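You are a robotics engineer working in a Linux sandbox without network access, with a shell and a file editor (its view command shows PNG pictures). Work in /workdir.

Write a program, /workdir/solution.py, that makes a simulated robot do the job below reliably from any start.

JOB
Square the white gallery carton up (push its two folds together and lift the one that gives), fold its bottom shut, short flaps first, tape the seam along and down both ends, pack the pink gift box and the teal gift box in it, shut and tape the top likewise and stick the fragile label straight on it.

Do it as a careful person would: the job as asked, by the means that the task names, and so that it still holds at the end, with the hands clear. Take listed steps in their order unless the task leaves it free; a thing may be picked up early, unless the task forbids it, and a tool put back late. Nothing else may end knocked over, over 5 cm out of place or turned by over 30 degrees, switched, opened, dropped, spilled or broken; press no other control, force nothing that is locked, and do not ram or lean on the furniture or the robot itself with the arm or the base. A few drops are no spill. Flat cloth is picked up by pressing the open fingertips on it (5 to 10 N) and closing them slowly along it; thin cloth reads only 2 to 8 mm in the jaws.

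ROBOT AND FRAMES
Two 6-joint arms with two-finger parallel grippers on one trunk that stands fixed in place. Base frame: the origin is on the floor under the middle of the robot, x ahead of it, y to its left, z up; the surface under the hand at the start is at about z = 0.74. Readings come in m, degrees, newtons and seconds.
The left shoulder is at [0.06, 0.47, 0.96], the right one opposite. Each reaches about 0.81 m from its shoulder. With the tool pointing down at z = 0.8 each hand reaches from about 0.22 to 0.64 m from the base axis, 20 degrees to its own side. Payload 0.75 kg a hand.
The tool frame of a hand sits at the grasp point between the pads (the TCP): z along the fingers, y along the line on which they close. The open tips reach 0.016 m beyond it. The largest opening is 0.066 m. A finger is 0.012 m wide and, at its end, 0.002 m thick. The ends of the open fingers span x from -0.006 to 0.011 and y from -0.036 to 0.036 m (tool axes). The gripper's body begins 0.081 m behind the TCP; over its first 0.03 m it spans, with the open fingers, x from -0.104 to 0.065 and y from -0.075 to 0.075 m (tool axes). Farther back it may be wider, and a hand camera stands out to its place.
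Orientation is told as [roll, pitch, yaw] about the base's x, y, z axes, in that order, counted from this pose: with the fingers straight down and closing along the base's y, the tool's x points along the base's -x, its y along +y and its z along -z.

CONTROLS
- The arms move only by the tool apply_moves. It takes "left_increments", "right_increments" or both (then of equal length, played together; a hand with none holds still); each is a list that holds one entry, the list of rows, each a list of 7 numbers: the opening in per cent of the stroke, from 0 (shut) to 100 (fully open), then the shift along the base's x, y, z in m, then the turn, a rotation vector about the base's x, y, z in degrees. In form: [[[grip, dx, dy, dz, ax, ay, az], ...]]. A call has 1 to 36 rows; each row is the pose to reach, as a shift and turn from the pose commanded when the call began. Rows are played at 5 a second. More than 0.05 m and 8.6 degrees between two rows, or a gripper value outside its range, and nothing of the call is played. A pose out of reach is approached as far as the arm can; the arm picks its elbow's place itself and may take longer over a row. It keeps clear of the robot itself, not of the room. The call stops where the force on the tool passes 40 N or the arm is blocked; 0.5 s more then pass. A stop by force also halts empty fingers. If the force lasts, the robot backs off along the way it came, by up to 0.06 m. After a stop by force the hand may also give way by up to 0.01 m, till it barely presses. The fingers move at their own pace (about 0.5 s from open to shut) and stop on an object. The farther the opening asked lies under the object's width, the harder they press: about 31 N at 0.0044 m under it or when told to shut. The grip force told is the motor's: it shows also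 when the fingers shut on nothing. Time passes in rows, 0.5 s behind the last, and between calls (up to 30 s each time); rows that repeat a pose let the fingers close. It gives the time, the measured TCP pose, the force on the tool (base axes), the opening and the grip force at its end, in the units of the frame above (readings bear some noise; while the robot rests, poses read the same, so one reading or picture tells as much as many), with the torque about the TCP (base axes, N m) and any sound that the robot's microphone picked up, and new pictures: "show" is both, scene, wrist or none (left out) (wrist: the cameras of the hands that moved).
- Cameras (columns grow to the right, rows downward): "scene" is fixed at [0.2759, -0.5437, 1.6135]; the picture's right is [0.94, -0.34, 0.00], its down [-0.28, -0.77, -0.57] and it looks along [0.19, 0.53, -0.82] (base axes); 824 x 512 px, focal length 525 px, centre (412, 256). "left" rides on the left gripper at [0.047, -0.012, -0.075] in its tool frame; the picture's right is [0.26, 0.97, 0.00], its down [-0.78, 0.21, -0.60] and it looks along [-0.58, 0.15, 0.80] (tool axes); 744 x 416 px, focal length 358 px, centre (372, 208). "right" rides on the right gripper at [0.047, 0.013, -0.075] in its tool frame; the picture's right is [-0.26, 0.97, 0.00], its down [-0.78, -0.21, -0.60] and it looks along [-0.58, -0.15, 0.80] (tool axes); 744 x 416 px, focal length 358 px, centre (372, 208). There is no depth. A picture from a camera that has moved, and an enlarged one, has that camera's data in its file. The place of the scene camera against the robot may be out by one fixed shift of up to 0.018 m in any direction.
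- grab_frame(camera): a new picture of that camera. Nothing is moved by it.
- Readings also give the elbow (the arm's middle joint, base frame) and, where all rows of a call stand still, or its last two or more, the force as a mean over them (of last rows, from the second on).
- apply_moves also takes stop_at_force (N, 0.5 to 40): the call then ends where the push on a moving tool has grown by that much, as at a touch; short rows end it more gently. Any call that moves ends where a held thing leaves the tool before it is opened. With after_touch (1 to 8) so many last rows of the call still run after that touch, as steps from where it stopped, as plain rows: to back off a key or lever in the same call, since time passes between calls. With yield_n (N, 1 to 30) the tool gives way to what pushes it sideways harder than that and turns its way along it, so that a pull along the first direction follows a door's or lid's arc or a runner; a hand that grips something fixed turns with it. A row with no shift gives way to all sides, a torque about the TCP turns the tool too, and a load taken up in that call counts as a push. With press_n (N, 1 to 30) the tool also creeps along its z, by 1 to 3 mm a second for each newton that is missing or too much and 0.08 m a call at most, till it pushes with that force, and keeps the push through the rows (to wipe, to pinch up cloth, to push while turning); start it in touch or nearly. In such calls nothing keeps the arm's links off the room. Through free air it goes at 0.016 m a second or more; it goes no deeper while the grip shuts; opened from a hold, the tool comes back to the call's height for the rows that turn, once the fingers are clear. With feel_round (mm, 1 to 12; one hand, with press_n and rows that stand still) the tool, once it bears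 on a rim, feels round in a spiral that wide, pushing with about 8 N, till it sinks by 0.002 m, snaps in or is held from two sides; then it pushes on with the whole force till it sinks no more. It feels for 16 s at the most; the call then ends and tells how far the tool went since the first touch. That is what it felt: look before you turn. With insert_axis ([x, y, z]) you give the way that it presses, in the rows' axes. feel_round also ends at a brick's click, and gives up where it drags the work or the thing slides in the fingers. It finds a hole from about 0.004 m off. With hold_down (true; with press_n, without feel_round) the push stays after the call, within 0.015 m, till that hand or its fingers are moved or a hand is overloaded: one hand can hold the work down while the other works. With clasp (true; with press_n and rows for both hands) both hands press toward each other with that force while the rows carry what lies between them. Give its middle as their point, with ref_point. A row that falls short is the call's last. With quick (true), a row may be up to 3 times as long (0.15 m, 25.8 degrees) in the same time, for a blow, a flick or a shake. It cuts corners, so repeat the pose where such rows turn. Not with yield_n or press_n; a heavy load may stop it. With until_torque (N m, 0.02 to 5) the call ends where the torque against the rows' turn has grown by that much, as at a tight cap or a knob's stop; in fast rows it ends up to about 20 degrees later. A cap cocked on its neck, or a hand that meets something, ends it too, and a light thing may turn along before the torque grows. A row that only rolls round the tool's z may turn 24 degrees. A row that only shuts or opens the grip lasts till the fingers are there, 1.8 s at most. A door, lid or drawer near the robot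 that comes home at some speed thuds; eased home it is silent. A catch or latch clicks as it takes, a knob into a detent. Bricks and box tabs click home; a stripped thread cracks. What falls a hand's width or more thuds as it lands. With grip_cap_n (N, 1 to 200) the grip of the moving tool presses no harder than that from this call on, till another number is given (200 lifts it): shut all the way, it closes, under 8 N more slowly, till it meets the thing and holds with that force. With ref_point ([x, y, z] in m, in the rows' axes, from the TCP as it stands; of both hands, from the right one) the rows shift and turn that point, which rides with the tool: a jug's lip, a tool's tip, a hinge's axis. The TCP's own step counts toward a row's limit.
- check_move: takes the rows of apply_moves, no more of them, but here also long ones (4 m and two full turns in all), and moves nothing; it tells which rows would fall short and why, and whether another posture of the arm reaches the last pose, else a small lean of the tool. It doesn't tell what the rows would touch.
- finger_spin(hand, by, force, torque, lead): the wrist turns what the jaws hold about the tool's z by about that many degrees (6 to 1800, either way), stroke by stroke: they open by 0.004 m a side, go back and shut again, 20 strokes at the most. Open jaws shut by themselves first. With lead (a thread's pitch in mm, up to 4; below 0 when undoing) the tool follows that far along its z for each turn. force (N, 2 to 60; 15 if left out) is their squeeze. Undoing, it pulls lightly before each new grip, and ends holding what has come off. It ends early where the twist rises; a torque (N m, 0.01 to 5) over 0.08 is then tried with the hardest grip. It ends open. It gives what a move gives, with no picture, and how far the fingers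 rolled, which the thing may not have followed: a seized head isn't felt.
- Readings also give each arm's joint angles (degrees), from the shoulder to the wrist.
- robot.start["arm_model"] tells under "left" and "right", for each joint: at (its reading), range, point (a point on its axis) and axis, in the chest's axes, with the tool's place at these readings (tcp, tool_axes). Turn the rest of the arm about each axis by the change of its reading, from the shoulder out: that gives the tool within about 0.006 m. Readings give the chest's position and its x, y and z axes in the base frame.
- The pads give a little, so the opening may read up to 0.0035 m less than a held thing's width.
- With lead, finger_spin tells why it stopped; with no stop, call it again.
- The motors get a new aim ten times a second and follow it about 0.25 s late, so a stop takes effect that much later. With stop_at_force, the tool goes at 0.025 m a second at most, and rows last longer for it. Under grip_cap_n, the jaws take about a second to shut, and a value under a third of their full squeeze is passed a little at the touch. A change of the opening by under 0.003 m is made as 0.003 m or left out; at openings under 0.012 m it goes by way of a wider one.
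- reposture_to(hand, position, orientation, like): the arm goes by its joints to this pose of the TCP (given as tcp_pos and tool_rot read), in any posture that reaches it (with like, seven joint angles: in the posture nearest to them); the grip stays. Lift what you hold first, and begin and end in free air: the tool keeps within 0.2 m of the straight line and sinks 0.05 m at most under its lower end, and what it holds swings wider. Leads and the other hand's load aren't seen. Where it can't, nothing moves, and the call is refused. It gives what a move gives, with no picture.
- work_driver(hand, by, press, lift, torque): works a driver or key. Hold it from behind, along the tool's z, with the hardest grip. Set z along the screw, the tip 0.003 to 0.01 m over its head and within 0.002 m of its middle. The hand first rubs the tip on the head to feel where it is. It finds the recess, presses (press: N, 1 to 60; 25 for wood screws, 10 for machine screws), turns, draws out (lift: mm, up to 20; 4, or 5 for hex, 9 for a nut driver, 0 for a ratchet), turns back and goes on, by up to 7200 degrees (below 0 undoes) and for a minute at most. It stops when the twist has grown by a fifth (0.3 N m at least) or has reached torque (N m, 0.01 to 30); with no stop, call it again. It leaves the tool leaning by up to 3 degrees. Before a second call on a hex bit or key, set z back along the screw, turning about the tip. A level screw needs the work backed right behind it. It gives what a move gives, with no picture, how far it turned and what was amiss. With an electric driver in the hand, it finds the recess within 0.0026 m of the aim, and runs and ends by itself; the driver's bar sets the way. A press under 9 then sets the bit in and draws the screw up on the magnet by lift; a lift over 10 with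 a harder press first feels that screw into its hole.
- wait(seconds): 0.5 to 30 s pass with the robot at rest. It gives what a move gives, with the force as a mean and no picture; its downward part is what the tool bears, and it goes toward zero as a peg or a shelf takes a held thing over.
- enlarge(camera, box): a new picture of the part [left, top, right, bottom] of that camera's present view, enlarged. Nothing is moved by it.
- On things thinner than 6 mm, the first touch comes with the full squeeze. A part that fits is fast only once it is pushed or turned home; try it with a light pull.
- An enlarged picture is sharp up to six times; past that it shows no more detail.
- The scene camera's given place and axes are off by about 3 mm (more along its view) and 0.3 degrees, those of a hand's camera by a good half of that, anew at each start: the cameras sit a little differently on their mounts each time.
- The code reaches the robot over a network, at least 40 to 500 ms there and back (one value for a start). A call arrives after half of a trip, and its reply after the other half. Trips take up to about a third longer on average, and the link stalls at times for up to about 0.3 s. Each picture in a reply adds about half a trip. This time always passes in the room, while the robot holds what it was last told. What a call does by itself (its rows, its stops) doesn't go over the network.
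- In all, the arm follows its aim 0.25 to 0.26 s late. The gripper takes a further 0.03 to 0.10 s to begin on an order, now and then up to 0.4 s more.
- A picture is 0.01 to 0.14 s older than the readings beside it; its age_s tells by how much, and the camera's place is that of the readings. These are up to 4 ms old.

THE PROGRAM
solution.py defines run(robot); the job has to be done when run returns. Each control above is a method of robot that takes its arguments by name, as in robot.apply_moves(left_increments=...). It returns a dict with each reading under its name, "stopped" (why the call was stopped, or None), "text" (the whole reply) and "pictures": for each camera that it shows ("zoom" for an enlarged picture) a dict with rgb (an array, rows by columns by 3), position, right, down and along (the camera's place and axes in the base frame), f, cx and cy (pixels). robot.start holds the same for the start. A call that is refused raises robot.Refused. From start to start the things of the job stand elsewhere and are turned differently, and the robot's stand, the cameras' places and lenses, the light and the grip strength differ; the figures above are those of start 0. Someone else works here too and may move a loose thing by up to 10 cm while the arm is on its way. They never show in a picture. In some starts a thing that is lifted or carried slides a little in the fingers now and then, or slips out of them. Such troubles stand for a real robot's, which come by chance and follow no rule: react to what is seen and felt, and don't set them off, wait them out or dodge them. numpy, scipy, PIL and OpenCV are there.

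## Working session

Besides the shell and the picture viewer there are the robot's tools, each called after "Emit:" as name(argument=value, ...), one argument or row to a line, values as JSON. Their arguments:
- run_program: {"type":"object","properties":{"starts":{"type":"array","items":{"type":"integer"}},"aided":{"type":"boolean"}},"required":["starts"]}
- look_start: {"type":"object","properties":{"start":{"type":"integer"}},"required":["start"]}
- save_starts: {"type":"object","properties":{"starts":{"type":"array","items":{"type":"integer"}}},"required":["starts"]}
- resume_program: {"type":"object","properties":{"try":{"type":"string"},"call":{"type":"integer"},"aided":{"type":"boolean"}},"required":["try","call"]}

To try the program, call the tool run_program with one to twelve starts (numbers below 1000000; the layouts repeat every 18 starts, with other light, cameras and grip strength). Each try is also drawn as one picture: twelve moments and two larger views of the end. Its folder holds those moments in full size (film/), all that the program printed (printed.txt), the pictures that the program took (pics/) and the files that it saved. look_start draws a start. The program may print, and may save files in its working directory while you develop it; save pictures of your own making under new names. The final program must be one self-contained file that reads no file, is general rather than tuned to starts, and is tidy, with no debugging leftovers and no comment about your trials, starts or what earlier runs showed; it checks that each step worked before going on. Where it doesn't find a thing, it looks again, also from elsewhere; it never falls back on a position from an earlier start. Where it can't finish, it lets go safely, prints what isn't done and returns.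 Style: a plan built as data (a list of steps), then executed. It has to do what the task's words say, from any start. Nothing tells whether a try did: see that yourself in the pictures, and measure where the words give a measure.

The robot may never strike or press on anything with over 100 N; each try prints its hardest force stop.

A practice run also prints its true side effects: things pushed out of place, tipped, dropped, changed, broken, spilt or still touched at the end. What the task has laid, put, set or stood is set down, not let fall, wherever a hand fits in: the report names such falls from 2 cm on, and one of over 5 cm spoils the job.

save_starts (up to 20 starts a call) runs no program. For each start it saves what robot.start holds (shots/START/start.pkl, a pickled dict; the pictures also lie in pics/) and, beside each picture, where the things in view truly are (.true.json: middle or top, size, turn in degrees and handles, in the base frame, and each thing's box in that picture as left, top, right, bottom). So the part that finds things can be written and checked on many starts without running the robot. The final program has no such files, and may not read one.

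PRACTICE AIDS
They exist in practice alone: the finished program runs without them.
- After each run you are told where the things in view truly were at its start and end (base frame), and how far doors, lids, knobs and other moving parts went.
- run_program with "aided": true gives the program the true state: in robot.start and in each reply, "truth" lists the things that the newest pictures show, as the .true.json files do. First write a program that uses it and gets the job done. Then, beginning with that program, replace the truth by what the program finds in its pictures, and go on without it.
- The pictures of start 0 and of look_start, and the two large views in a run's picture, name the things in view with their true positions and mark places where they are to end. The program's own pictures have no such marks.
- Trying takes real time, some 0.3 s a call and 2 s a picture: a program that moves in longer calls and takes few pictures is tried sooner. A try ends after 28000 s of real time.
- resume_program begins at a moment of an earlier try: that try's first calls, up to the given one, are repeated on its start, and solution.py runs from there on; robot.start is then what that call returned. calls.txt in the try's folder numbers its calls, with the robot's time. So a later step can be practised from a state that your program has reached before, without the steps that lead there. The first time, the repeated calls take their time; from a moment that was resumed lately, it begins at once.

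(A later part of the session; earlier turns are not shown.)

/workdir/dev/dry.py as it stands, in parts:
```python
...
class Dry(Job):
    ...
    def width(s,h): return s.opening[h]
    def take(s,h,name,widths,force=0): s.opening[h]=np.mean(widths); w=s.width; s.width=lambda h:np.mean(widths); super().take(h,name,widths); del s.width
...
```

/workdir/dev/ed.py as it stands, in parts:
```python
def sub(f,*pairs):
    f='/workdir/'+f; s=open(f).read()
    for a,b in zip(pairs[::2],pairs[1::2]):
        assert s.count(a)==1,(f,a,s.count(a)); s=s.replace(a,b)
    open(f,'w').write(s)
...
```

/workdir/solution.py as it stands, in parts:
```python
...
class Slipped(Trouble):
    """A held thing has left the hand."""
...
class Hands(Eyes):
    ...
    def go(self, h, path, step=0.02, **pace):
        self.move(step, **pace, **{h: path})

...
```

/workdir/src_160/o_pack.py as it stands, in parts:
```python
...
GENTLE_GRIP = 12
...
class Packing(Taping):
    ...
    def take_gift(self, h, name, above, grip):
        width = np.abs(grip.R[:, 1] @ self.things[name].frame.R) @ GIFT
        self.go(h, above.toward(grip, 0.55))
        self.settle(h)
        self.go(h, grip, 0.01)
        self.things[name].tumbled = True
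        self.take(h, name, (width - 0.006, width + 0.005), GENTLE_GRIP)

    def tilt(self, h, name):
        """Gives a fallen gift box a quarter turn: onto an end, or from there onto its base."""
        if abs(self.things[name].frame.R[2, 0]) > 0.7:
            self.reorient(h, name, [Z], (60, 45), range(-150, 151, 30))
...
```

```bash
cd /workdir && grep -n -A24 "== 8 pack the pink gift box @392" runs/162_start147/log.txt | cut -c1-170; sed -n '398,420p' runs/162_start147/calls.txt | tr '\n' ';'; echo; awk '$1>=402 && $1<=420' runs/162_start147/ft.txt
```

```text
109:== 8 pack the pink gift box @392 t817.2
110-  see 393 carton 1v b0.99 s0.14 T[ 439 -265  792] psi115 up1.00 sk1 [12,0,0,1] [93,90,92,90] | d[-2 -3  1] r[0 0 0] sk-0 [-1,0,1,0] [1,0,-5,-1]
111-  see 394 pink g 1v b1.00 s0.11 T[413 -42 757] yaw125.0 tilt0 d[-1 -5  0] dyaw-0.2
112-   395 r packing_a_box [180]
113-  see 398 pink g 2v b0.99 s0.16 T[413 -42 757] yaw125.0 tilt0 d[-1 -5  0] dyaw-0.2
114-  held 414 [0 0 0] [0. 0. 0.] T[415 -40 757] yaw124.0 tilt0 d[  23 -229  199] dyaw-9.3 UNSEEN
115-  see 415 carton 1v b0.99 s0.14 T[ 439 -265  792] psi115 up1.00 sk1 [12,0,0,1] [93,90,92,90] | d[-2 -3  1] r[0 0 0] sk-1 [-1,0,2,0] [1,0,-5,-1]
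116-== 8 pack the pink gift box @423 t868.6
117-  see 424 carton 1v b0.99 s0.14 T[ 439 -265  792] psi115 up1.00 sk1 [12,0,0,1] [93,90,92,90] | d[-2 -3  1] r[0 0 0] sk-0 [-1,1,1,0] [1,0,-5,-1]
118-   unsure 429 1v b0.35 s0.55
119-  see 429 pink g 1v b0.35 s0.55 T[415 -40 757] yaw124.0 tilt0 d[  40 -267    8] dyaw-9.0
120-   unsure 433 1v b0.00 s1.00
121-  see 433 pink g 1v b0.00 s1.00 T[415 -40 757] yaw124.0 tilt0 d[  40 -267    8] dyaw-9.0
122-  search 435 pink g T[415 -40 757] yaw124.0 tilt0 d[-2 -5  0] dyaw-0.2
123-   436 r packing_a_box [0]
124-  see 439 pink g 2v b0.99 s0.17 T[415 -40 757] yaw124.0 tilt0 d[-1 -5  0] dyaw-0.3
125-  held 450 [0 1 2] [ 2.4  0.7 -1. ] T[ 438 -264  956] yaw26.0 tilt1 d[ 1 -7 -4] dyaw-0.1 
126-  see 451 carton 1v b0.95 s0.16 T[ 439 -265  792] psi115 up1.00 sk1 [12,0,0,1] [93,90,92,90] | d[-2 -3  1] r[0 0 0] sk-0 [-1,0,3,0] [1,0,-5,-1]
127-== 8 pack the pink gift box @460 t939.2
128-  see 461 carton 1v b0.99 s0.14 T[ 439 -265  792] psi115 up1.00 sk1 [12,0,0,1] [93,90,91,90] | d[-2 -3  1] r[0 0 0] sk-0 [-2,1,1,0] [1,0,-4,-1]
129-  see 465 pink g 1v b1.00 s0.15 T[ 458 -303  765] yaw25.0 tilt1 d[-4 -5 -8] dyaw-0.2
130-== 9 pack the teal gift box @465 t950.4
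131-  see 466 carton 1v b0.99 s0.09 T[ 439 -265  792] psi115 up1.00 sk1 [12,0,0,1] [93,90,91,90] | d[-2 -3  1] r[0 0 0] sk-0 [-1,0,2,0] [1,0,-4,-1]
132-  see 467 teal g 1v b1.00 s0.15 T[438 261 757] yaw-112.0 tilt0 d[ 0 -6  0] dyaw-0.6
133-   468 l relaying_a_box [0, 0.04, 20, -0.048]
398 824.4 s grab_frame;399 825.4 s apply_moves;400 826.3 s apply_moves;401 827.1 s apply_moves;402 827.9 s apply_moves;403 829.0 s apply_moves;404 829.8 s apply_moves;405 830.6 s apply_moves;406 831.5 s apply_moves;407 832.7 s apply_moves;408 839.3 s apply_moves;409 846.5 s apply_moves;410 847.4 s apply_moves;411 848.3 s apply_moves;412 849.1 s apply_moves;413 849.2 s enlarge;414 849.4 s grab_frame;415 849.8 s enlarge;416 851.1 s apply_moves;417 851.9 s apply_moves;418 852.7 s apply_moves;419 856.1 s apply_moves;420 859.7 s apply_moves;
402 1 0 0 44.46 45.32 65.02 30.06 66.59 -87.9 13.8 12.8 -3.3 -0.01 -0.06 -0.04
403 1 0 0 44.36 48.44 65.52 30.69 62.98 -89.82 1.7 1.1 3.2 -0.18 0.22 0.16
404 1 0 0 44.72 48.43 65.56 30.7 62.93 -89.6 11.6 10.8 -3.7 -0.18 0.18 0.12
405 1 0 0 44.7 48.39 65.83 30.53 62.53 -89.65 11.9 10.8 -5.0 -0.02 0.17 0.08
406 1 0 0 44.67 48.05 66.56 30.53 62.83 -89.67 7.3 8.6 -6.5 0.18 -0.25 -0.18
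407 1 0 0 44.43 49.74 66.27 31.38 60.28 -91.19 -6.4 -7.2 10.7 -0.1 -0.09 0.19
408 1 0 0 44.39 49.82 66.04 31.69 60.14 -91.13 -5.1 -4.5 12.9 0.17 -0.21 -0.02
409 1 1 0 26.94 6.2 100.95 4.24 49.1 3.88 12.4 7.4 1.6 -0.06 0.35 0.01
410 1 1 0 27.3 6.76 100.17 3.31 49.17 5.36 -8.9 -5.3 -3.8 0.21 -0.25 -0.06
411 1 1 0 27.06 6.6 99.89 3.56 49.32 4.88 4.1 1.3 -3.7 0.06 -0.05 -0.02
412 1 1 0 27.05 6.47 100.09 3.49 49.26 4.82 12.1 5.4 0.2 0.03 0.23 0.0
416 1 1 0 27.09 6.36 100.22 3.36 49.35 4.95 11.3 4.5 0.5 -0.09 0.32 0.01
417 1 1 0 27.22 6.71 100.33 3.43 49.22 4.67 -2.5 -1.8 2.0 0.04 0.0 0.02
418 1 1 0 27.14 6.59 100.19 3.77 49.25 4.46 1.6 1.8 -7.3 0.08 -0.3 -0.01
419 1 1 0 26.96 19.47 111.62 2.84 24.71 5.53 0.5 2.6 5.7 -0.16 0.28 0.03
420 1 1 0 28.42 25.31 112.56 -33.4 22.74 35.07 2.0 1.8 5.0 -0.23 0.17 -0.18
```

```bash
cd /workdir && cat > /tmp/e.py <<'E'
exec(open('dev/ed.py').read())
sub('src/o_pack.py',"""        self.take(h, name, (width - 0.006, width + 0.005), GENTLE_GRIP)
""","""        self.take(h, name, (width - 0.006, width + 0.005), GENTLE_GRIP)
        self.go(h, grip + Z * 0.012, 0.008, hold=2)
        if self.width(h) < width - 0.012:
            raise Slipped(f'the {name} has not come up with the {h} hand')
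""")
E
python3 /tmp/e.py; grep -n -A3 "^class Slipped\|^class Trouble\|^class NoPosture" src/*.py; cp -r src src_163; awk 'length>120' src/*.py; timeout 500 python3 dev/dry.py 2>&1 | tail -18 | cut -c1-100 | awk '{printf "%s %s; ",$1,$2}'; echo; dev/final; cp solution.py final_163.py; grep -n -i "#.*\(trial\|earlier\|start [0-9]\|run [0-9]\|debug\|todo\)" solution.py; grep -n "print(" solution.py
```

```text
src/a_geom.py:25:class Trouble(Exception):
src/a_geom.py-26-    """A step could not be done or did not work."""
src/a_geom.py-27-
src/a_geom.py-28-
src/a_geom.py:29:class Slipped(Trouble):
src/a_geom.py-30-    """A held thing has left the hand."""
src/a_geom.py-31-
src/a_geom.py-32-
src/a_geom.py:33:class NoPosture(Trouble):
src/a_geom.py-34-    """A hand cannot follow any of the paths offered, or cannot get to them."""
src/a_geom.py-35-
src/a_geom.py-36-
1 pack; 0 pack; 2 pack; 3 pack; 4 pack; 5 pack; 6 pack; 7 pack; 8 pack; 9 pack; 10 pack; 11 pack; 12 pack; 13 pack; 14 pack; 15 pack; 16 pack; 17 pack; 
unused ['__matmul__', '_end', '__sub__', '__call__', '__add__'] lines 2788 longest 120
stand {'_end'}
2752:                print(f'{step.what}: {trouble}')
2786:            print('Not done: ' + '; '.join(later.what for later in PLAN[i:]))
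2788:    print('The carton is packed, taped and labelled.')
```

```bash
cd /workdir && cat dev/dry.py | cut -c1-220 | head -70; timeout 500 python3 dev/dry.py 2>&1 | tail -2 | cut -c1-300
```

```text
"dry run with ideal perception: dry.py [starts] [v]"
exec(open('/workdir/dev/lib.py').read())
import traceback
V='v' in sys.argv
def print(*a):
    if V: _print(*a)
LAY=pickle.load(open('/workdir/dev/layouts.pkl','rb'))
class R:
    class Refused(Exception): pass
class Dry(Job):
    def __init__(s,k):
        r=R(); r.start=pickle.load(open(f'/workdir/shots/{k}/start.pkl','rb')); s.started=False
        super().__init__(r); s.started=True; s.overview=s.view('scene',r.start['pictures']['scene']); s.T=T=LAY[k]; s.calls=0; s.rows=0; s.low=[]; s.taped=set(); s.pics=0
        for h in HANDS: s.command[h]=s.read_pose(h)
        c=T['carton']; C=flat_carton().moved(0,0,c['yaw']+90); s.things={'carton':C.at(C.frame+vec(*(c['centre'][:2]-C.base().p[:2]),0))}
        s.things['board']=Thing(Frame(vec(c['centre'][0]+0.27,0,TABLE_TOP)),BOARD_SHAPE)
        for n in GIFTS: s.things[n]=Gift(Frame([*T[n]['centre'][:2],.74],rz(T[n]['yaw'])),n[:4])
        t=T['red tape gun']; s.things['gun']=Gun(Frame(t['centre'],rz(t['yaw'])))
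        t=T['fragile label']; s.things['feeder']=Feeder(Frame(t['centre'],rz(t['yaw']+90)))
        s.calibrated=True
    def q(s,h): return s.goal[h] if s.started else super().q(h)
    def pose(s,h):
        f=s.aim(h)
        if sys._getframe(1).f_code.co_name=='lift_fold' and h=='right': return f+Z*(TABLE_TOP-f(fingertip(-1))[2])
        if sys._getframe(1).f_code.co_name=='tape': return f+Z*(s.things['carton'].frame.p[2]+LID-f(TIP)[2])
        return f
    def tip_height(s,h): s.k=getattr(s,'k',0)+1; return (0,0.006,0.003)[min(s.k-1,2)]
    def least_fold(s,sides,*hands): s.glance('carton',*hands); return min(s.things['carton'].flaps[x,1] for x in sides)
    def call(s,name,**k): s.calls+=1; return {'stopped':None,'text':''}
    def play(s,tracks,hold=0,**o):
        s.rows+=len(s.orders(tracks))
        f=sys._getframe(1)
        while f.f_code.co_name in('move','go','sweep','press','travel','approach','close_in','lift_off','roll','hover','along'): f=f.f_back
        for h,(q,op) in tracks.items():
            q=np.array(q); b=arm_boxes(s.arms[h],q,s.tool(h,max(op),1))
            parts={'trunk':TRUNK,**{n:t.boxes() for n,t in s.things.items() if n not in('carton','label')}}
            if len(tracks)==1: parts['other']=s.own_boxes(other(h))
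            else: parts['other']=arm_boxes(s.arms[other(h)],np.array(tracks[other(h)][0]),s.tool(other(h),min(tracks[other(h)][1])))
            for n,p in parts.items():
                d=b.gaps(p,0.02).min()
                if d<0.003 and not (f.f_code.co_name=='tip_over' and n=='other') and not (n in GIFTS+('gun','feeder') and f.f_code.co_name in('take','take_gift','take_gun','release','put_down','put_in','relay','shift_gif
        super().play(tracks,hold,**o)
    def width(s,h): return s.opening[h]
    def take(s,h,name,widths,force=0): s.opening[h]=np.mean(widths); w=s.width; s.width=lambda h:np.mean(widths); super().take(h,name,widths); del s.width
    def glance(s,name,*hands):
        s.clear_view(s.things[name].edges()[0],[h for h in HANDS if h not in hands]); s.pics+=1+len(hands); return True
    def see_gun(s,*a): return True
    def label_on_feeder(s): s.glance('feeder'); return s.label_state=='waiting'
    def see_held(s,*a): return True
    def adopt(s,*a): return True
    def inspect(s,*a): return True
    def picture(s,*a): return None
    def roller(s,twist=0): r=super().roller(twist); r[2]=max(r[2],OVER_TOP-0.004) if abs(r[0])<0.103 and not sys._getframe(1).f_code.co_name=='tape_near_wall' and sys._getframe(2).f_code.co_name!='tape_near_wall' else r[
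    def wall_felt(s,way,u): return OVER_END,0.04
    def is_taped(s):
        if s.end not in s.taped: return False
        c=s.things['carton']
        for h,sg in (('right',-1),('left',1)): s.travel(h,s.lookouts(h,c.frame(sg*0.08,0,0.04),[0.24],c.frame.R@unit(Z+X*sg),20)[0],STROKE); s.rest(h)
        return True
    def tape(s): super().tape(); s.taped.add(s.end)
    def is_packed(s,n):
        if s.in_carton(n): s.travel('right',s.lookouts('right',s.things['carton'].frame(0,0,-0.01),[0.3],Z,15)[0],STROKE); s.rest('right'); b=s.things.pop(n); s.contents[n]=b.at(s.things['carton'].frame.inverse()@b.frame
    def approach(s,h,path,*a,**k):
        o=super().approach(h,path,*a,**k); print('    ',h,path.__name__,[x for x in o if not isinstance(x,Frame)],round(s.best,2)); s.scores.append((float(round(s.best,2)),path.__name__)); return o
    def choose(s,*a,**k):
        if a[1].__name__==os.environ.get('WHY'):
            globals()['print']=_print
            for o in a[2][eval(os.environ.get('SL','slice(4)'))]: _print([x for x in o if not isinstance(x,Frame)]); why(s,a[0],a[1](*o),a[3],a[4] if len(a)>4 else ())
            globals()['print']=lambda *a:0
        r=super().choose(*a,**k); s.best=r[0][0]; return r
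16 pack the pink gift box: the pink gift box has not come up with the left hand ['pack:61', 'relay:172', 'shift_gift:144'] [] []
17 pack the pink gift box: the pink gift box has not come up with the left hand ['pack:61', 'relay:172', 'shift_gift:144'] [] []
```

```bash
cd /workdir && sed -i "s/    def width(s,h): return s.opening\[h\]/    def width(s,h): return 0.056 if sys._getframe(1).f_code.co_name=='take_gift' else s.opening[h]/" dev/dry.py && timeout 560 python3 dev/dry.py 2>&1 | tail -18 | awk '{printf "%s %s; ",$1,$2}'; dev/final; cmp solution.py final_163.py
```

```text
1 ok; 0 ok; 2 ok; 3 ok; 4 ok; 5 ok; 6 ok; 7 ok; 8 ok; 9 ok; 10 ok; 11 ok; 12 ok; 13 ok; 14 ok; 15 ok; 16 ok; 17 ok; unused ['__add__', '__sub__', '_end', '__matmul__', '__call__'] lines 2788 longest 120
stand {'_end'}
```

Emit:
run_program(
  starts=[148,149,150,151,152,153,154,155,156,157,158,159],
)

```text
start 148: the program ran to its end; ended at 1608 s after 721 calls; force stops 0; side effects: none; picture: runs/163_start148/film.png
truly, at the start (base frame, m): white gallery carton middle [0.419, -0.072, 0.742], turned -90.0 degrees; pink gift box middle [0.304, 0.213, 0.757], turned -76.0 degrees; white gallery carton inside top [0.375, -0.072, 0.813], turned -90.0 degrees; teal gift box middle [0.417, 0.17, 0.757], turned -101.0 degrees; fragile label middle [0.531, 0.221, 0.815], turned -100.0 degrees; label feeder middle [0.556, 0.216, 0.777], turned -100.0 degrees; white gallery carton left bottom flap middle [0.337, -0.042, 0.748], turned to 0.0 degrees (shut 90.0, open 0.0); white gallery carton front bottom flap middle [0.333, -0.072, 0.742], turned to 0.0 degrees (shut 90.0, open 0.0); white gallery carton back bottom flap middle [0.333, -0.212, 0.751], turned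 to 0.0 degrees (shut 90.0, open 0.0); white gallery carton left wall middle [0.419, -0.042, 0.748], turned to 2.0 degrees (shut 90.0, open 0.0); white gallery carton back wall middle [0.419, -0.212, 0.751], turned to 178.0 degrees (shut 90.0, open 0.0); white gallery carton right bottom flap middle [0.336, -0.242, 0.744], turned to -0.0 degrees (shut 90.0, open 0.0); white gallery carton right wall middle [0.419, -0.242, 0.744], turned to 2.0 degrees (shut 90.0, open 0.0); white gallery carton left top flap middle [0.502, -0.042, 0.748], turned to 0.0 degrees (shut 90.0, open 0.0); white gallery carton front top flap middle [0.506, -0.072, 0.742], turned to 0.0 degrees (shut 90.0, open 0.0); white gallery carton back top flap middle [0.505, -0.212, 0.751], turned to 0.0 degrees (shut 90.0, open 0.0)
truly, at the end (base frame, m): white gallery carton middle [0.465, -0.1, 0.792], turned -45.0 degrees; fragile label middle [0.437, -0.129, 0.845], turned -135.0 degrees; red tape gun middle [0.454, -0.471, 0.769], turned -9.0 degrees; label feeder middle [0.556, 0.216, 0.777], turned -100.0 degrees; white gallery carton back wall middle [0.366, -0.203, 0.792], turned to 91.6 degrees (shut 90.0, open 0.0)
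truly, parts that move: white gallery carton left bottom flap turns from 90 (shut) to 0 (open) degrees: 0 at the start, 0 to 155.9 on the way, 89.7 at the end; white gallery carton front bottom flap turns from 90 (shut) to 0 (open) degrees: 0 at the start, 0 to 90.6 on the way, 90 at the end; white gallery carton back bottom flap turns from 90 (shut) to 0 (open) degrees: 0 at the start, -0.5 to 90.4 on the way, 90 at the end; white gallery carton left wall turns from 90 (shut) to 0 (open) degrees: 2 at the start, 2 to 135 on the way, 88.4 at the end; white gallery carton back wall turns from 90 (shut) to 0 (open) degrees: 178 at the start, 45 to 178 on the way, 91.6 at the end; white gallery carton right bottom flap turns from 90 (shut) to 0 (open) degrees: -0 at the start, -0 to 154.6 on the way, 89.7 at the end; white gallery carton right wall turns from 90 (shut) to 0 (open) degrees: 2 at the start, 2 to 135 on the way, 88.4 at the end; white gallery carton left top flap turns from 90 (shut) to 0 (open) degrees: 0 at the start, 0 to 159.4 on the way, 96.5 at the end
The carton is packed, taped and labelled.

start 149: the program ran to its end; ended at 1597 s after 738 calls; force stops 0; side effects: none; picture: runs/163_start149/film.png
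truly, at the start (base frame, m): white gallery carton middle [0.42, -0.12, 0.742], turned -90.0 degrees; pink gift box middle [0.33, 0.139, 0.757], turned -87.0 degrees; white gallery carton inside top [0.375, -0.12, 0.813], turned -90.0 degrees; teal gift box middle [0.414, 0.127, 0.757], turned -99.0 degrees; fragile label middle [0.522, 0.158, 0.815], turned -79.0 degrees; white gallery carton left bottom flap middle [0.338, -0.09, 0.748], turned to 0.0 degrees (shut 90.0, open 0.0); white gallery carton front bottom flap middle [0.334, -0.12, 0.742], turned to 0.0 degrees (shut 90.0, open 0.0); white gallery carton back bottom flap middle [0.334, -0.26, 0.751], turned to 0.0 degrees (shut 90.0, open 0.0); white gallery carton left wall middle [0.42, -0.09, 0.748], turned to 2.0 degrees (shut 90.0, open 0.0); white gallery carton back wall middle [0.42, -0.26, 0.751], turned to 178.0 degrees (shut 90.0, open 0.0); white gallery carton right bottom flap middle [0.338, -0.29, 0.744], turned to -0.0 degrees (shut 90.0, open 0.0); white gallery carton right wall middle [0.42, -0.29, 0.744], turned to 2.0 degrees (shut 90.0, open 0.0); label feeder middle [0.548, 0.163, 0.777], turned -79.0 degrees; white gallery carton left top flap middle [0.502, -0.09, 0.748], turned to 0.0 degrees (shut 90.0, open 0.0); white gallery carton front top flap middle [0.506, -0.12, 0.742], turned to 0.0 degrees (shut 90.0, open 0.0); white gallery carton back top flap middle [0.506, -0.26, 0.751], turned to 0.0 degrees (shut 90.0, open 0.0)
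truly, at the end (base frame, m): white gallery carton middle [0.475, -0.107, 0.792], turned -48.0 degrees; fragile label middle [0.445, -0.14, 0.845], turned -138.0 degrees; red tape gun middle [0.458, -0.505, 0.769], turned -1.0 degrees; label feeder middle [0.548, 0.163, 0.777], turned -79.0 degrees; white gallery carton back wall middle [0.373, -0.208, 0.792], turned to 92.8 degrees (shut 90.0, open 0.0); white gallery carton back top flap middle [0.399, -0.184, 0.843], turned to 90.2 degrees (shut 90.0, open 0.0); white gallery carton right top flap middle [0.467, -0.208, 0.839], turned to 90.3 degrees (shut 90.0, open 0.0)
truly, parts that move: white gallery carton left bottom flap turns from 90 (shut) to 0 (open) degrees: 0 at the start, 0 to 160.8 on the way, 89.7 at the end; white gallery carton front bottom flap turns from 90 (shut) to 0 (open) degrees: 0 at the start, -0.1 to 90.6 on the way, 90 at the end; white gallery carton back bottom flap turns from 90 (shut) to 0 (open) degrees: 0 at the start, -0.7 to 90.4 on the way, 90 at the end; white gallery carton left wall turns from 90 (shut) to 0 (open) degrees: 2 at the start, 2 to 135 on the way, 87.2 at the end; white gallery carton back wall turns from 90 (shut) to 0 (open) degrees: 178 at the start, 45 to 178 on the way, 92.8 at the end; white gallery carton right bottom flap turns from 90 (shut) to 0 (open) degrees: -0 at the start, -0 to 153 on the way, 89.7 at the end; white gallery carton right wall turns from 90 (shut) to 0 (open) degrees: 2 at the start, 2 to 135 on the way, 87.2 at the end; white gallery carton left top flap turns from 90 (shut) to 0 (open) degrees: 0 at the start, 0 to 156.1 on the way, 92.2 at the end
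The carton is packed, taped and labelled.

start 150: the program ran to its end; ended at 897 s after 403 calls; force stops 0; side effects: none; picture: runs/163_start150/film.png
truly, at the start (base frame, m): white gallery carton middle [0.47, -0.02, 0.742], turned -90.0 degrees; pink gift box middle [0.379, 0.22, 0.757], turned -93.0 degrees; white gallery carton inside top [0.425, -0.02, 0.813], turned -90.0 degrees; teal gift box middle [0.473, 0.229, 0.757], turned -105.0 degrees; fragile label middle [0.585, 0.26, 0.815], turned -93.0 degrees; white gallery carton front bottom flap middle [0.384, -0.02, 0.742], turned to 0.0 degrees (shut 90.0, open 0.0); white gallery carton back bottom flap middle [0.384, -0.16, 0.751], turned to 0.0 degrees (shut 90.0, open 0.0); white gallery carton left bottom flap middle [0.388, 0.01, 0.748], turned to 0.0 degrees (shut 90.0, open 0.0); white gallery carton left wall middle [0.47, 0.01, 0.748], turned to 2.0 degrees (shut 90.0, open 0.0); white gallery carton back wall middle [0.47, -0.16, 0.751], turned to 178.0 degrees (shut 90.0, open 0.0); label feeder middle [0.611, 0.259, 0.777], turned -93.0 degrees; white gallery carton left top flap middle [0.552, 0.01, 0.748], turned to 0.0 degrees (shut 90.0, open 0.0); white gallery carton front top flap middle [0.556, -0.02, 0.742], turned to 0.0 degrees (shut 90.0, open 0.0); white gallery carton back top flap middle [0.556, -0.16, 0.751], turned to 0.0 degrees (shut 90.0, open 0.0)
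truly, at the end (base frame, m): white gallery carton middle [0.461, -0.111, 0.861], turned 133.0 degrees; pink gift box middle [0.379, 0.22, 0.757], turned -93.0 degrees; white gallery carton inside top [0.409, -0.16, 0.906], turned 133.0 degrees; teal gift box middle [0.473, 0.229, 0.757], turned -105.0 degrees; fragile label middle [0.585, 0.26, 0.815], turned -93.0 degrees; white gallery carton back wall middle [0.352, -0.205, 0.861], turned to 92.2 degrees (shut 90.0, open 0.0); white gallery carton back bottom flap middle [0.371, -0.188, 0.937], turned to 45.1 degrees (shut 90.0, open 0.0); white gallery carton left bottom flap middle [0.453, -0.206, 0.904], turned to 96.5 degrees (shut 90.0, open 0.0); white gallery carton left wall middle [0.476, -0.233, 0.861], turned to 87.8 degrees (shut 90.0, open 0.0); red tape gun middle [0.499, -0.443, 0.769], turned -4.0 degrees; white gallery carton back top flap middle [0.353, -0.204, 0.775], turned to 1.9 degrees (shut 90.0, open 0.0); white gallery carton left top flap middle [0.476, -0.233, 0.779], turned to 0.0 degrees (shut 90.0, open 0.0); white gallery carton right bottom flap middle [0.361, -0.11, 0.907], turned to 91.8 degrees (shut 90.0, open 0.0); white gallery carton front bottom flap middle [0.443, -0.128, 0.937], turned to 45.6 degrees (shut 90.0, open 0.0); white gallery carton right wall middle [0.338, -0.083, 0.861], turned to 87.8 degrees (shut 90.0, open 0.0); white gallery carton right top flap middle [0.338, -0.083, 0.779], turned to -0.0 degrees (shut 90.0, open 0.0)
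truly, parts that move: white gallery carton front bottom flap turns from 90 (shut) to 0 (open) degrees: 0 at the start, -1.5 to 80.1 on the way, 45.6 at the end; white gallery carton back bottom flap turns from 90 (shut) to 0 (open) degrees: 0 at the start, -0.8 to 78.9 on the way, 45.1 at the end; white gallery carton left bottom flap turns from 90 (shut) to 0 (open) degrees: 0 at the start, 0 to 159.6 on the way, 96.5 at the end; white gallery carton left wall turns from 90 (shut) to 0 (open) degrees: 2 at the start, 2 to 135 on the way, 87.8 at the end; white gallery carton back wall turns from 90 (shut) to 0 (open) degrees: 178 at the start, 45 to 178 on the way, 92.2 at the end; white gallery carton left top flap turns from 90 (shut) to 0 (open) degrees: 0 at the start, 0 to 0 on the way, 0 at the end; white gallery carton front top flap turns from 90 (shut) to 0 (open) degrees: 0 at the start, -2.1 to 2.1 on the way, -1 at the end; white gallery carton back top flap turns from 90 (shut) to 0 (open) degrees: 0 at the start, -0.9 to 4.9 on the way, 1.9 at the end
tape the bottom: the gun is not properly in the right hand
tape the bottom: the gun is not properly in the right hand
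tape the bottom: the gun is not properly in the right hand
tape the bottom: the gun is not properly in the right hand
tape the bottom: the gun is not properly in the right hand
tape the bottom: the gun is not properly in the right hand
Not done: tape the bottom; turn the carton over; pack the pink gift box; pack the teal gift box; stand the carton with its top up; fold the short flaps of the top; fold the long flaps of the top; tape the top; put the gun back; lay the label on; press the label down

start 151: the program ran to its end; ended at 1463 s after 716 calls; force stops 0; side effects: none; picture: runs/163_start151/film.png
truly, at the start (base frame, m): white gallery carton middle [0.42, -0.02, 0.742], turned -90.0 degrees; pink gift box middle [0.302, 0.265, 0.757], turned -81.0 degrees; white gallery carton inside top [0.375, -0.02, 0.813], turned -90.0 degrees; teal gift box middle [0.408, 0.231, 0.757], turned -88.0 degrees; fragile label middle [0.542, 0.253, 0.815], turned -86.0 degrees; white gallery carton left bottom flap middle [0.338, 0.01, 0.748], turned to 0.0 degrees (shut 90.0, open 0.0); white gallery carton front bottom flap middle [0.334, -0.02, 0.742], turned to 0.0 degrees (shut 90.0, open 0.0); white gallery carton left wall middle [0.42, 0.01, 0.748], turned to 2.0 degrees (shut 90.0, open 0.0); white gallery carton back bottom flap middle [0.334, -0.16, 0.751], turned to 0.0 degrees (shut 90.0, open 0.0); white gallery carton right bottom flap middle [0.338, -0.19, 0.744], turned to -0.0 degrees (shut 90.0, open 0.0); white gallery carton back wall middle [0.42, -0.16, 0.751], turned to 178.0 degrees (shut 90.0, open 0.0); white gallery carton left top flap middle [0.502, 0.01, 0.748], turned to 0.0 degrees (shut 90.0, open 0.0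); white gallery carton right wall middle [0.42, -0.19, 0.744], turned to 2.0 degrees (shut 90.0, open 0.0); white gallery carton front top flap middle [0.506, -0.02, 0.742], turned to 0.0 degrees (shut 90.0, open 0.0); label feeder middle [0.568, 0.254, 0.777], turned -86.0 degrees; white gallery carton back top flap middle [0.506, -0.16, 0.751], turned to 0.0 degrees (shut 90.0, open 0.0)
truly, at the end (base frame, m): white gallery carton middle [0.473, -0.101, 0.792], turned -45.0 degrees; fragile label middle [0.443, -0.134, 0.845], turned -136.0 degrees; red tape gun middle [0.452, -0.436, 0.769], turned 21.0 degrees; label feeder middle [0.568, 0.254, 0.777], turned -86.0 degrees; white gallery carton back wall middle [0.373, -0.205, 0.792], turned to 91.9 degrees (shut 90.0, open 0.0)
truly, parts that move: white gallery carton left bottom flap turns from 90 (shut) to 0 (open) degrees: 0 at the start, -0.4 to 157.3 on the way, 89.7 at the end; white gallery carton front bottom flap turns from 90 (shut) to 0 (open) degrees: 0 at the start, -0.8 to 90.7 on the way, 90 at the end; white gallery carton left wall turns from 90 (shut) to 0 (open) degrees: 2 at the start, 2 to 135 on the way, 88.1 at the end; white gallery carton back bottom flap turns from 90 (shut) to 0 (open) degrees: 0 at the start, -0.5 to 90.5 on the way, 90 at the end; white gallery carton right bottom flap turns from 90 (shut) to 0 (open) degrees: -0 at the start, -0 to 154 on the way, 89.7 at the end; white gallery carton back wall turns from 90 (shut) to 0 (open) degrees: 178 at the start, 45 to 178 on the way, 91.9 at the end; white gallery carton left top flap turns from 90 (shut) to 0 (open) degrees: 0 at the start, 0 to 161.1 on the way, 97.5 at the end; white gallery carton right wall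 turns from 90 (shut) to 0 (open) degrees: 2 at the start, 2 to 135 on the way, 88.1 at the end
The carton is packed, taped and labelled.

start 152: the program ran to its end; ended at 1427 s after 700 calls; force stops 0; side effects: none; picture: runs/163_start152/film.png
truly, at the start (base frame, m): white gallery carton middle [0.42, -0.02, 0.742], turned -90.0 degrees; pink gift box middle [0.304, 0.223, 0.757], turned -79.0 degrees; white gallery carton inside top [0.375, -0.02, 0.813], turned -90.0 degrees; teal gift box middle [0.434, 0.27, 0.757], turned -120.0 degrees; fragile label middle [0.548, 0.262, 0.815], turned -82.0 degrees; white gallery carton left bottom flap middle [0.338, 0.01, 0.748], turned to 0.0 degrees (shut 90.0, open 0.0); white gallery carton front bottom flap middle [0.334, -0.02, 0.742], turned to 0.0 degrees (shut 90.0, open 0.0); white gallery carton left wall middle [0.42, 0.01, 0.748], turned to 2.0 degrees (shut 90.0, open 0.0); white gallery carton back bottom flap middle [0.334, -0.16, 0.751], turned to 0.0 degrees (shut 90.0, open 0.0); white gallery carton back wall middle [0.42, -0.16, 0.751], turned to 178.0 degrees (shut 90.0, open 0.0); label feeder middle [0.574, 0.266, 0.777], turned -82.0 degrees; white gallery carton left top flap middle [0.502, 0.01, 0.748], turned to 0.0 degrees (shut 90.0, open 0.0); white gallery carton front top flap middle [0.506, -0.02, 0.742], turned to 0.0 degrees (shut 90.0, open 0.0); white gallery carton back top flap middle [0.506, -0.16, 0.751], turned to 0.0 degrees (shut 90.0, open 0.0)
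truly, at the end (base frame, m): white gallery carton middle [0.464, -0.101, 0.792], turned -46.0 degrees; fragile label middle [0.434, -0.134, 0.845], turned -136.0 degrees; red tape gun middle [0.446, -0.415, 0.769], turned -12.0 degrees; white gallery carton back top flap middle [0.39, -0.18, 0.843], turned to 90.3 degrees (shut 90.0, open 0.0); white gallery carton back wall middle [0.364, -0.204, 0.792], turned to 92.4 degrees (shut 90.0, open 0.0); white gallery carton right top flap middle [0.459, -0.201, 0.838], turned to 91.2 degrees (shut 90.0, open 0.0); white gallery carton right wall middle [0.484, -0.226, 0.792], turned to 87.6 degrees (shut 90.0, open 0.0); white gallery carton front top flap middle [0.438, -0.125, 0.843], turned to 90.5 degrees (shut 90.0, open 0.0); white gallery carton left top flap middle [0.369, -0.104, 0.836], turned to 95.8 degrees (shut 90.0, open 0.0); white gallery carton left wall middle [0.343, -0.079, 0.792], turned to 87.6 degrees (shut 90.0, open 0.0); label feeder middle [0.574, 0.266, 0.777], turned -82.0 degrees
truly, parts that move: white gallery carton left bottom flap turns from 90 (shut) to 0 (open) degrees: 0 at the start, -0.2 to 156.3 on the way, 89.7 at the end; white gallery carton front bottom flap turns from 90 (shut) to 0 (open) degrees: 0 at the start, -0.5 to 90.5 on the way, 90 at the end; white gallery carton left wall turns from 90 (shut) to 0 (open) degrees: 2 at the start, 2 to 135 on the way, 87.6 at the end; white gallery carton back bottom flap turns from 90 (shut) to 0 (open) degrees: 0 at the start, -0.4 to 90.5 on the way, 90 at the end; white gallery carton back wall turns from 90 (shut) to 0 (open) degrees: 178 at the start, 45 to 178 on the way, 92.4 at the end; white gallery carton left top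 flap turns from 90 (shut) to 0 (open) degrees: 0 at the start, 0 to 160 on the way, 95.8 at the end; white gallery carton front top flap turns from 90 (shut) to 0 (open) degrees: 0 at the start, -2.1 to 90.6 on the way, 90.5 at the end; white gallery carton back top flap turns from 90 (shut) to 0 (open) degrees: 0 at the start, -0.6 to 90.4 on the way, 90.3 at the end
The carton is packed, taped and labelled.

start 153: the program ran to its end; ended at 1514 s after 738 calls; force stops 0; side effects: none; picture: runs/163_start153/film.png
truly, at the start (base frame, m): white gallery carton middle [0.47, -0.12, 0.742], turned -90.0 degrees; pink gift box middle [0.38, 0.121, 0.757], turned -83.0 degrees; white gallery carton inside top [0.425, -0.12, 0.813], turned -90.0 degrees; teal gift box middle [0.477, 0.134, 0.757], turned -87.0 degrees; fragile label middle [0.584, 0.148, 0.815], turned -88.0 degrees; white gallery carton left bottom flap middle [0.388, -0.09, 0.748], turned to 0.0 degrees (shut 90.0, open 0.0); white gallery carton front bottom flap middle [0.384, -0.12, 0.742], turned to 0.0 degrees (shut 90.0, open 0.0); label feeder middle [0.61, 0.15, 0.777], turned -88.0 degrees; white gallery carton back bottom flap middle [0.384, -0.26, 0.751], turned to 0.0 degrees (shut 90.0, open 0.0); white gallery carton right bottom flap middle [0.388, -0.29, 0.744], turned to -0.0 degrees (shut 90.0, open 0.0); white gallery carton left wall middle [0.47, -0.09, 0.748], turned to 2.0 degrees (shut 90.0, open 0.0); white gallery carton back wall middle [0.47, -0.26, 0.751], turned to 178.0 degrees (shut 90.0, open 0.0); white gallery carton right wall middle [0.47, -0.29, 0.744], turned to 2.0 degrees (shut 90.0, open 0.0); white gallery carton left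 top flap middle [0.552, -0.09, 0.748], turned to 0.0 degrees (shut 90.0, open 0.0); white gallery carton front top flap middle [0.556, -0.12, 0.742], turned to 0.0 degrees (shut 90.0, open 0.0); white gallery carton back top flap middle [0.556, -0.26, 0.751], turned to 0.0 degrees (shut 90.0, open 0.0)
truly, at the end (base frame, m): white gallery carton middle [0.463, -0.109, 0.792], turned -45.0 degrees; fragile label middle [0.436, -0.143, 0.845], turned -135.0 degrees; red tape gun middle [0.516, -0.555, 0.769], turned 9.0 degrees; label feeder middle [0.61, 0.15, 0.777], turned -88.0 degrees
truly, parts that move: white gallery carton left bottom flap turns from 90 (shut) to 0 (open) degrees: 0 at the start, 0 to 156.6 on the way, 89.7 at the end; white gallery carton front bottom flap turns from 90 (shut) to 0 (open) degrees: 0 at the start, -1.5 to 90.7 on the way, 90 at the end; white gallery carton back bottom flap turns from 90 (shut) to 0 (open) degrees: 0 at the start, -1.2 to 90.7 on the way, 90 at the end; white gallery carton right bottom flap turns from 90 (shut) to 0 (open) degrees: -0 at the start, -0 to 159.3 on the way, 89.7 at the end; white gallery carton left wall turns from 90 (shut) to 0 (open) degrees: 2 at the start, 2 to 135 on the way, 88.2 at the end; white gallery carton back wall turns from 90 (shut) to 0 (open) degrees: 178 at the start, 45 to 178 on the way, 91.8 at the end; white gallery carton right wall turns from 90 (shut) to 0 (open) degrees: 2 at the start, 2 to 135 on the way, 88.2 at the end; white gallery carton left top flap turns from 90 (shut) to 0 (open) degrees: 0 at the start, 0 to 153.3 on the way, 90 at the end
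The carton is packed, taped and labelled.

start 154: the program ran to its end; ended at 1402 s after 720 calls; force stops 0; side effects: none; picture: runs/163_start154/film.png
truly, at the start (base frame, m): white gallery carton middle [0.47, -0.07, 0.742], turned -90.0 degrees; pink gift box middle [0.384, 0.211, 0.757], turned -86.0 degrees; white gallery carton inside top [0.425, -0.07, 0.813], turned -90.0 degrees; teal gift box middle [0.47, 0.209, 0.757], turned -83.0 degrees; fragile label middle [0.586, 0.203, 0.815], turned -84.0 degrees; white gallery carton left bottom flap middle [0.388, -0.04, 0.748], turned to 0.0 degrees (shut 90.0, open 0.0); white gallery carton front bottom flap middle [0.384, -0.07, 0.742], turned to 0.0 degrees (shut 90.0, open 0.0); label feeder middle [0.612, 0.205, 0.777], turned -84.0 degrees; white gallery carton back bottom flap middle [0.384, -0.21, 0.751], turned to 0.0 degrees (shut 90.0, open 0.0); white gallery carton left wall middle [0.47, -0.04, 0.748], turned to 2.0 degrees (shut 90.0, open 0.0); white gallery carton right bottom flap middle [0.388, -0.24, 0.744], turned to -0.0 degrees (shut 90.0, open 0.0); white gallery carton back wall middle [0.47, -0.21, 0.751], turned to 178.0 degrees (shut 90.0, open 0.0); white gallery carton right wall middle [0.47, -0.24, 0.744], turned to 2.0 degrees (shut 90.0, open 0.0); white gallery carton left top flap middle [0.552, -0.04, 0.748], turned to 0.0 degrees (shut 90.0, open 0.0); white gallery carton front top flap middle [0.556, -0.07, 0.742], turned to 0.0 degrees (shut 90.0, open 0.0); white gallery carton back top flap middle [0.556, -0.21, 0.751], turned to 0.0 degrees (shut 90.0, open 0.0)
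truly, at the end (base frame, m): white gallery carton middle [0.47, -0.109, 0.792], turned -46.0 degrees; fragile label middle [0.442, -0.14, 0.845], turned -135.0 degrees; red tape gun middle [0.507, -0.505, 0.769], turned -16.0 degrees; label feeder middle [0.612, 0.205, 0.777], turned -84.0 degrees; white gallery carton back wall middle [0.369, -0.212, 0.792], turned to 91.4 degrees (shut 90.0, open 0.0); white gallery carton back top flap middle [0.395, -0.187, 0.843], turned to 90.3 degrees (shut 90.0, open 0.0)
truly, parts that move: white gallery carton left bottom flap turns from 90 (shut) to 0 (open) degrees: 0 at the start, -0.2 to 158.4 on the way, 89.7 at the end; white gallery carton front bottom flap turns from 90 (shut) to 0 (open) degrees: 0 at the start, -0.4 to 90.7 on the way, 90 at the end; white gallery carton back bottom flap turns from 90 (shut) to 0 (open) degrees: 0 at the start, -0.5 to 90.5 on the way, 90 at the end; white gallery carton left wall turns from 90 (shut) to 0 (open) degrees: 2 at the start, 2 to 135 on the way, 88.6 at the end; white gallery carton right bottom flap turns from 90 (shut) to 0 (open) degrees: -0 at the start, -0 to 153.3 on the way, 89.7 at the end; white gallery carton back wall turns from 90 (shut) to 0 (open) degrees: 178 at the start, 45 to 178 on the way, 91.4 at the end; white gallery carton right wall turns from 90 (shut) to 0 (open) degrees: 2 at the start, 2 to 135 on the way, 88.6 at the end; white gallery carton left top flap turns from 90 (shut) to 0 (open) degrees: 0 at the start, 0 to 156.1 on the way, 94.3 at the end
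The carton is packed, taped and labelled.

start 155: the program ran to its end; ended at 1416 s after 711 calls; force stops 0; side effects: none; picture: runs/163_start155/film.png
truly, at the start (base frame, m): white gallery carton middle [0.42, -0.07, 0.742], turned -90.0 degrees; pink gift box middle [0.307, 0.181, 0.757], turned -75.0 degrees; white gallery carton inside top [0.375, -0.07, 0.813], turned -90.0 degrees; teal gift box middle [0.414, 0.178, 0.757], turned -98.0 degrees; fragile label middle [0.548, 0.209, 0.815], turned -85.0 degrees; white gallery carton left bottom flap middle [0.338, -0.04, 0.748], turned to 0.0 degrees (shut 90.0, open 0.0); white gallery carton front bottom flap middle [0.334, -0.07, 0.742], turned to 0.0 degrees (shut 90.0, open 0.0); white gallery carton left wall middle [0.42, -0.04, 0.748], turned to 2.0 degrees (shut 90.0, open 0.0); white gallery carton back bottom flap middle [0.334, -0.21, 0.751], turned to 0.0 degrees (shut 90.0, open 0.0); white gallery carton back wall middle [0.42, -0.21, 0.751], turned to 178.0 degrees (shut 90.0, open 0.0); label feeder middle [0.573, 0.211, 0.777], turned -85.0 degrees; white gallery carton left top flap middle [0.502, -0.04, 0.748], turned to 0.0 degrees (shut 90.0, open 0.0); white gallery carton right bottom flap middle [0.338, -0.24, 0.744], turned to -0.0 degrees (shut 90.0, open 0.0); white gallery carton front top flap middle [0.506, -0.07, 0.742], turned to 0.0 degrees (shut 90.0, open 0.0); white gallery carton right wall middle [0.42, -0.24, 0.744], turned to 2.0 degrees (shut 90.0, open 0.0); white gallery carton back top flap middle [0.506, -0.21, 0.751], turned to 0.0 degrees (shut 90.0, open 0.0)
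truly, at the end (base frame, m): white gallery carton middle [0.463, -0.101, 0.792], turned -45.0 degrees; fragile label middle [0.433, -0.134, 0.845], turned -135.0 degrees; red tape gun middle [0.449, -0.513, 0.769], turned 1.0 degrees; label feeder middle [0.573, 0.211, 0.777], turned -85.0 degrees
truly, parts that move: white gallery carton left bottom flap turns from 90 (shut) to 0 (open) degrees: 0 at the start, 0 to 162.1 on the way, 89.7 at the end; white gallery carton front bottom flap turns from 90 (shut) to 0 (open) degrees: 0 at the start, -1.5 to 90.8 on the way, 90 at the end; white gallery carton left wall turns from 90 (shut) to 0 (open) degrees: 2 at the start, 2 to 135 on the way, 88.3 at the end; white gallery carton back bottom flap turns from 90 (shut) to 0 (open) degrees: 0 at the start, -0.6 to 90.5 on the way, 90 at the end; white gallery carton back wall turns from 90 (shut) to 0 (open) degrees: 178 at the start, 45 to 178 on the way, 91.7 at the end; white gallery carton left top flap turns from 90 (shut) to 0 (open) degrees: 0 at the start, 0 to 159.9 on the way, 97.6 at the end; white gallery carton right bottom flap turns from 90 (shut) to 0 (open) degrees: -0 at the start, -0 to 153.9 on the way, 89.7 at the end; white gallery carton front top flap turns from 90 (shut) to 0 (open) degrees: 0 at the start, -0.3 to 90.7 on the way, 90.6 at the end
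The carton is packed, taped and labelled.

start 156: the program ran to its end; ended at 1687 s after 725 calls; force stops 0; side effects: none; picture: runs/163_start156/film.png
truly, at the start (base frame, m): white gallery carton middle [0.467, -0.122, 0.742], turned -91.0 degrees; pink gift box middle [0.384, 0.135, 0.757], turned -81.0 degrees; white gallery carton inside top [0.423, -0.121, 0.813], turned -91.0 degrees; teal gift box middle [0.475, 0.17, 0.757], turned -82.0 degrees; fragile label middle [0.595, 0.151, 0.815], turned -95.0 degrees; white gallery carton left bottom flap middle [0.385, -0.091, 0.748], turned to 0.0 degrees (shut 90.0, open 0.0); white gallery carton front bottom flap middle [0.381, -0.121, 0.742], turned to 0.0 degrees (shut 90.0, open 0.0); white gallery carton back bottom flap middle [0.379, -0.261, 0.751], turned to 0.0 degrees (shut 90.0, open 0.0); white gallery carton left wall middle [0.468, -0.092, 0.748], turned to 2.0 degrees (shut 90.0, open 0.0); white gallery carton right bottom flap middle [0.383, -0.291, 0.744], turned to -0.0 degrees (shut 90.0, open 0.0); white gallery carton back wall middle [0.466, -0.262, 0.751], turned to 178.0 degrees (shut 90.0, open 0.0); white gallery carton right wall middle [0.465, -0.292, 0.744], turned to 2.0 degrees (shut 90.0, open 0.0); white gallery carton left top flap middle [0.55, -0.093, 0.748], turned to 0.0 degrees (shut 90.0, open 0.0); white gallery carton front top flap middle [0.554, -0.123, 0.742], turned to 0.0 degrees (shut 90.0, open 0.0); white gallery carton back top flap middle [0.552, -0.263, 0.751], turned to 0.0 degrees (shut 90.0, open 0.0); white gallery carton right top flap middle [0.548, -0.293, 0.744], turned to -0.0 degrees (shut 90.0, open 0.0)
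truly, at the end (base frame, m): white gallery carton middle [0.459, -0.104, 0.792], turned -45.0 degrees; fragile label middle [0.431, -0.138, 0.845], turned -135.0 degrees; red tape gun middle [0.503, -0.531, 0.769], turned -4.0 degrees; white gallery carton back wall middle [0.36, -0.208, 0.792], turned to 91.9 degrees (shut 90.0, open 0.0); white gallery carton back top flap middle [0.385, -0.183, 0.843], turned to 90.2 degrees (shut 90.0, open 0.0)
truly, parts that move: white gallery carton left bottom flap turns from 90 (shut) to 0 (open) degrees: 0 at the start, 0 to 156.2 on the way, 89.7 at the end; white gallery carton front bottom flap turns from 90 (shut) to 0 (open) degrees: 0 at the start, -0.1 to 90.7 on the way, 90 at the end; white gallery carton back bottom flap turns from 90 (shut) to 0 (open) degrees: 0 at the start, -0.4 to 90.5 on the way, 90 at the end; white gallery carton left wall turns from 90 (shut) to 0 (open) degrees: 2 at the start, 2 to 135 on the way, 88.1 at the end; white gallery carton right bottom flap turns from 90 (shut) to 0 (open) degrees: -0 at the start, -0 to 157.1 on the way, 89.7 at the end; white gallery carton back wall turns from 90 (shut) to 0 (open) degrees: 178 at the start, 45 to 178 on the way, 91.9 at the end; white gallery carton right wall turns from 90 (shut) to 0 (open) degrees: 2 at the start, 2 to 135 on the way, 88.1 at the end; white gallery carton left top flap turns from 90 (shut) to 0 (open) degrees: 0 at the start, 0 to 151.2 on the way, 90 at the end
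The carton is packed, taped and labelled.

start 157: the program ran to its end; ended at 1382 s after 718 calls; force stops 0; side effects: none; picture: runs/163_start157/film.png
truly, at the start (base frame, m): white gallery carton middle [0.42, -0.17, 0.742], turned -90.0 degrees; pink gift box middle [0.321, 0.111, 0.757], turned -72.0 degrees; white gallery carton inside top [0.375, -0.17, 0.813], turned -90.0 degrees; teal gift box middle [0.42, 0.093, 0.757], turned -92.0 degrees; fragile label middle [0.524, 0.097, 0.815], turned -70.0 degrees; white gallery carton left bottom flap middle [0.338, -0.14, 0.748], turned to 0.0 degrees (shut 90.0, open 0.0); white gallery carton front bottom flap middle [0.334, -0.17, 0.742], turned to 0.0 degrees (shut 90.0, open 0.0); white gallery carton left wall middle [0.42, -0.14, 0.748], turned to 2.0 degrees (shut 90.0, open 0.0); white gallery carton back bottom flap middle [0.334, -0.31, 0.751], turned to 0.0 degrees (shut 90.0, open 0.0); label feeder middle [0.549, 0.106, 0.777], turned -70.0 degrees; white gallery carton back wall middle [0.42, -0.31, 0.751], turned to 178.0 degrees (shut 90.0, open 0.0); white gallery carton right bottom flap middle [0.338, -0.34, 0.744], turned to -0.0 degrees (shut 90.0, open 0.0); white gallery carton left top flap middle [0.502, -0.14, 0.748], turned to 0.0 degrees (shut 90.0, open 0.0); white gallery carton right wall middle [0.42, -0.34, 0.744], turned to 2.0 degrees (shut 90.0, open 0.0); white gallery carton front top flap middle [0.506, -0.17, 0.742], turned to 0.0 degrees (shut 90.0, open 0.0); white gallery carton back top flap middle [0.506, -0.31, 0.751], turned to 0.0 degrees (shut 90.0, open 0.0)
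truly, at the end (base frame, m): white gallery carton middle [0.463, -0.101, 0.792], turned -44.0 degrees; fragile label middle [0.435, -0.134, 0.845], turned -134.0 degrees; red tape gun middle [0.429, -0.571, 0.769], turned -9.0 degrees; white gallery carton back wall middle [0.366, -0.207, 0.792], turned to 92.0 degrees (shut 90.0, open 0.0); label feeder middle [0.549, 0.106, 0.777], turned -70.0 degrees; white gallery carton back top flap middle [0.391, -0.182, 0.843], turned to 90.3 degrees (shut 90.0, open 0.0)
truly, parts that move: white gallery carton left bottom flap turns from 90 (shut) to 0 (open) degrees: 0 at the start, 0 to 159.3 on the way, 89.7 at the end; white gallery carton front bottom flap turns from 90 (shut) to 0 (open) degrees: 0 at the start, -0.5 to 90.7 on the way, 90 at the end; white gallery carton left wall turns from 90 (shut) to 0 (open) degrees: 2 at the start, 2 to 135 on the way, 88 at the end; white gallery carton back bottom flap turns from 90 (shut) to 0 (open) degrees: 0 at the start, -0.5 to 90.5 on the way, 90 at the end; white gallery carton back wall turns from 90 (shut) to 0 (open) degrees: 178 at the start, 45 to 178 on the way, 92 at the end; white gallery carton right bottom flap turns from 90 (shut) to 0 (open) degrees: -0 at the start, -0 to 156.4 on the way, 89.7 at the end; white gallery carton left top flap turns from 90 (shut) to 0 (open) degrees: 0 at the start, 0 to 156.9 on the way, 94.9 at the end; white gallery carton right wall turns from 90 (shut) to 0 (open) degrees: 2 at the start, 2 to 135 on the way, 88 at the end
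The carton is packed, taped and labelled.

start 158: the program ran to its end; ended at 1843 s after 899 calls; force stops 0; side effects: none; picture: runs/163_start158/film.png
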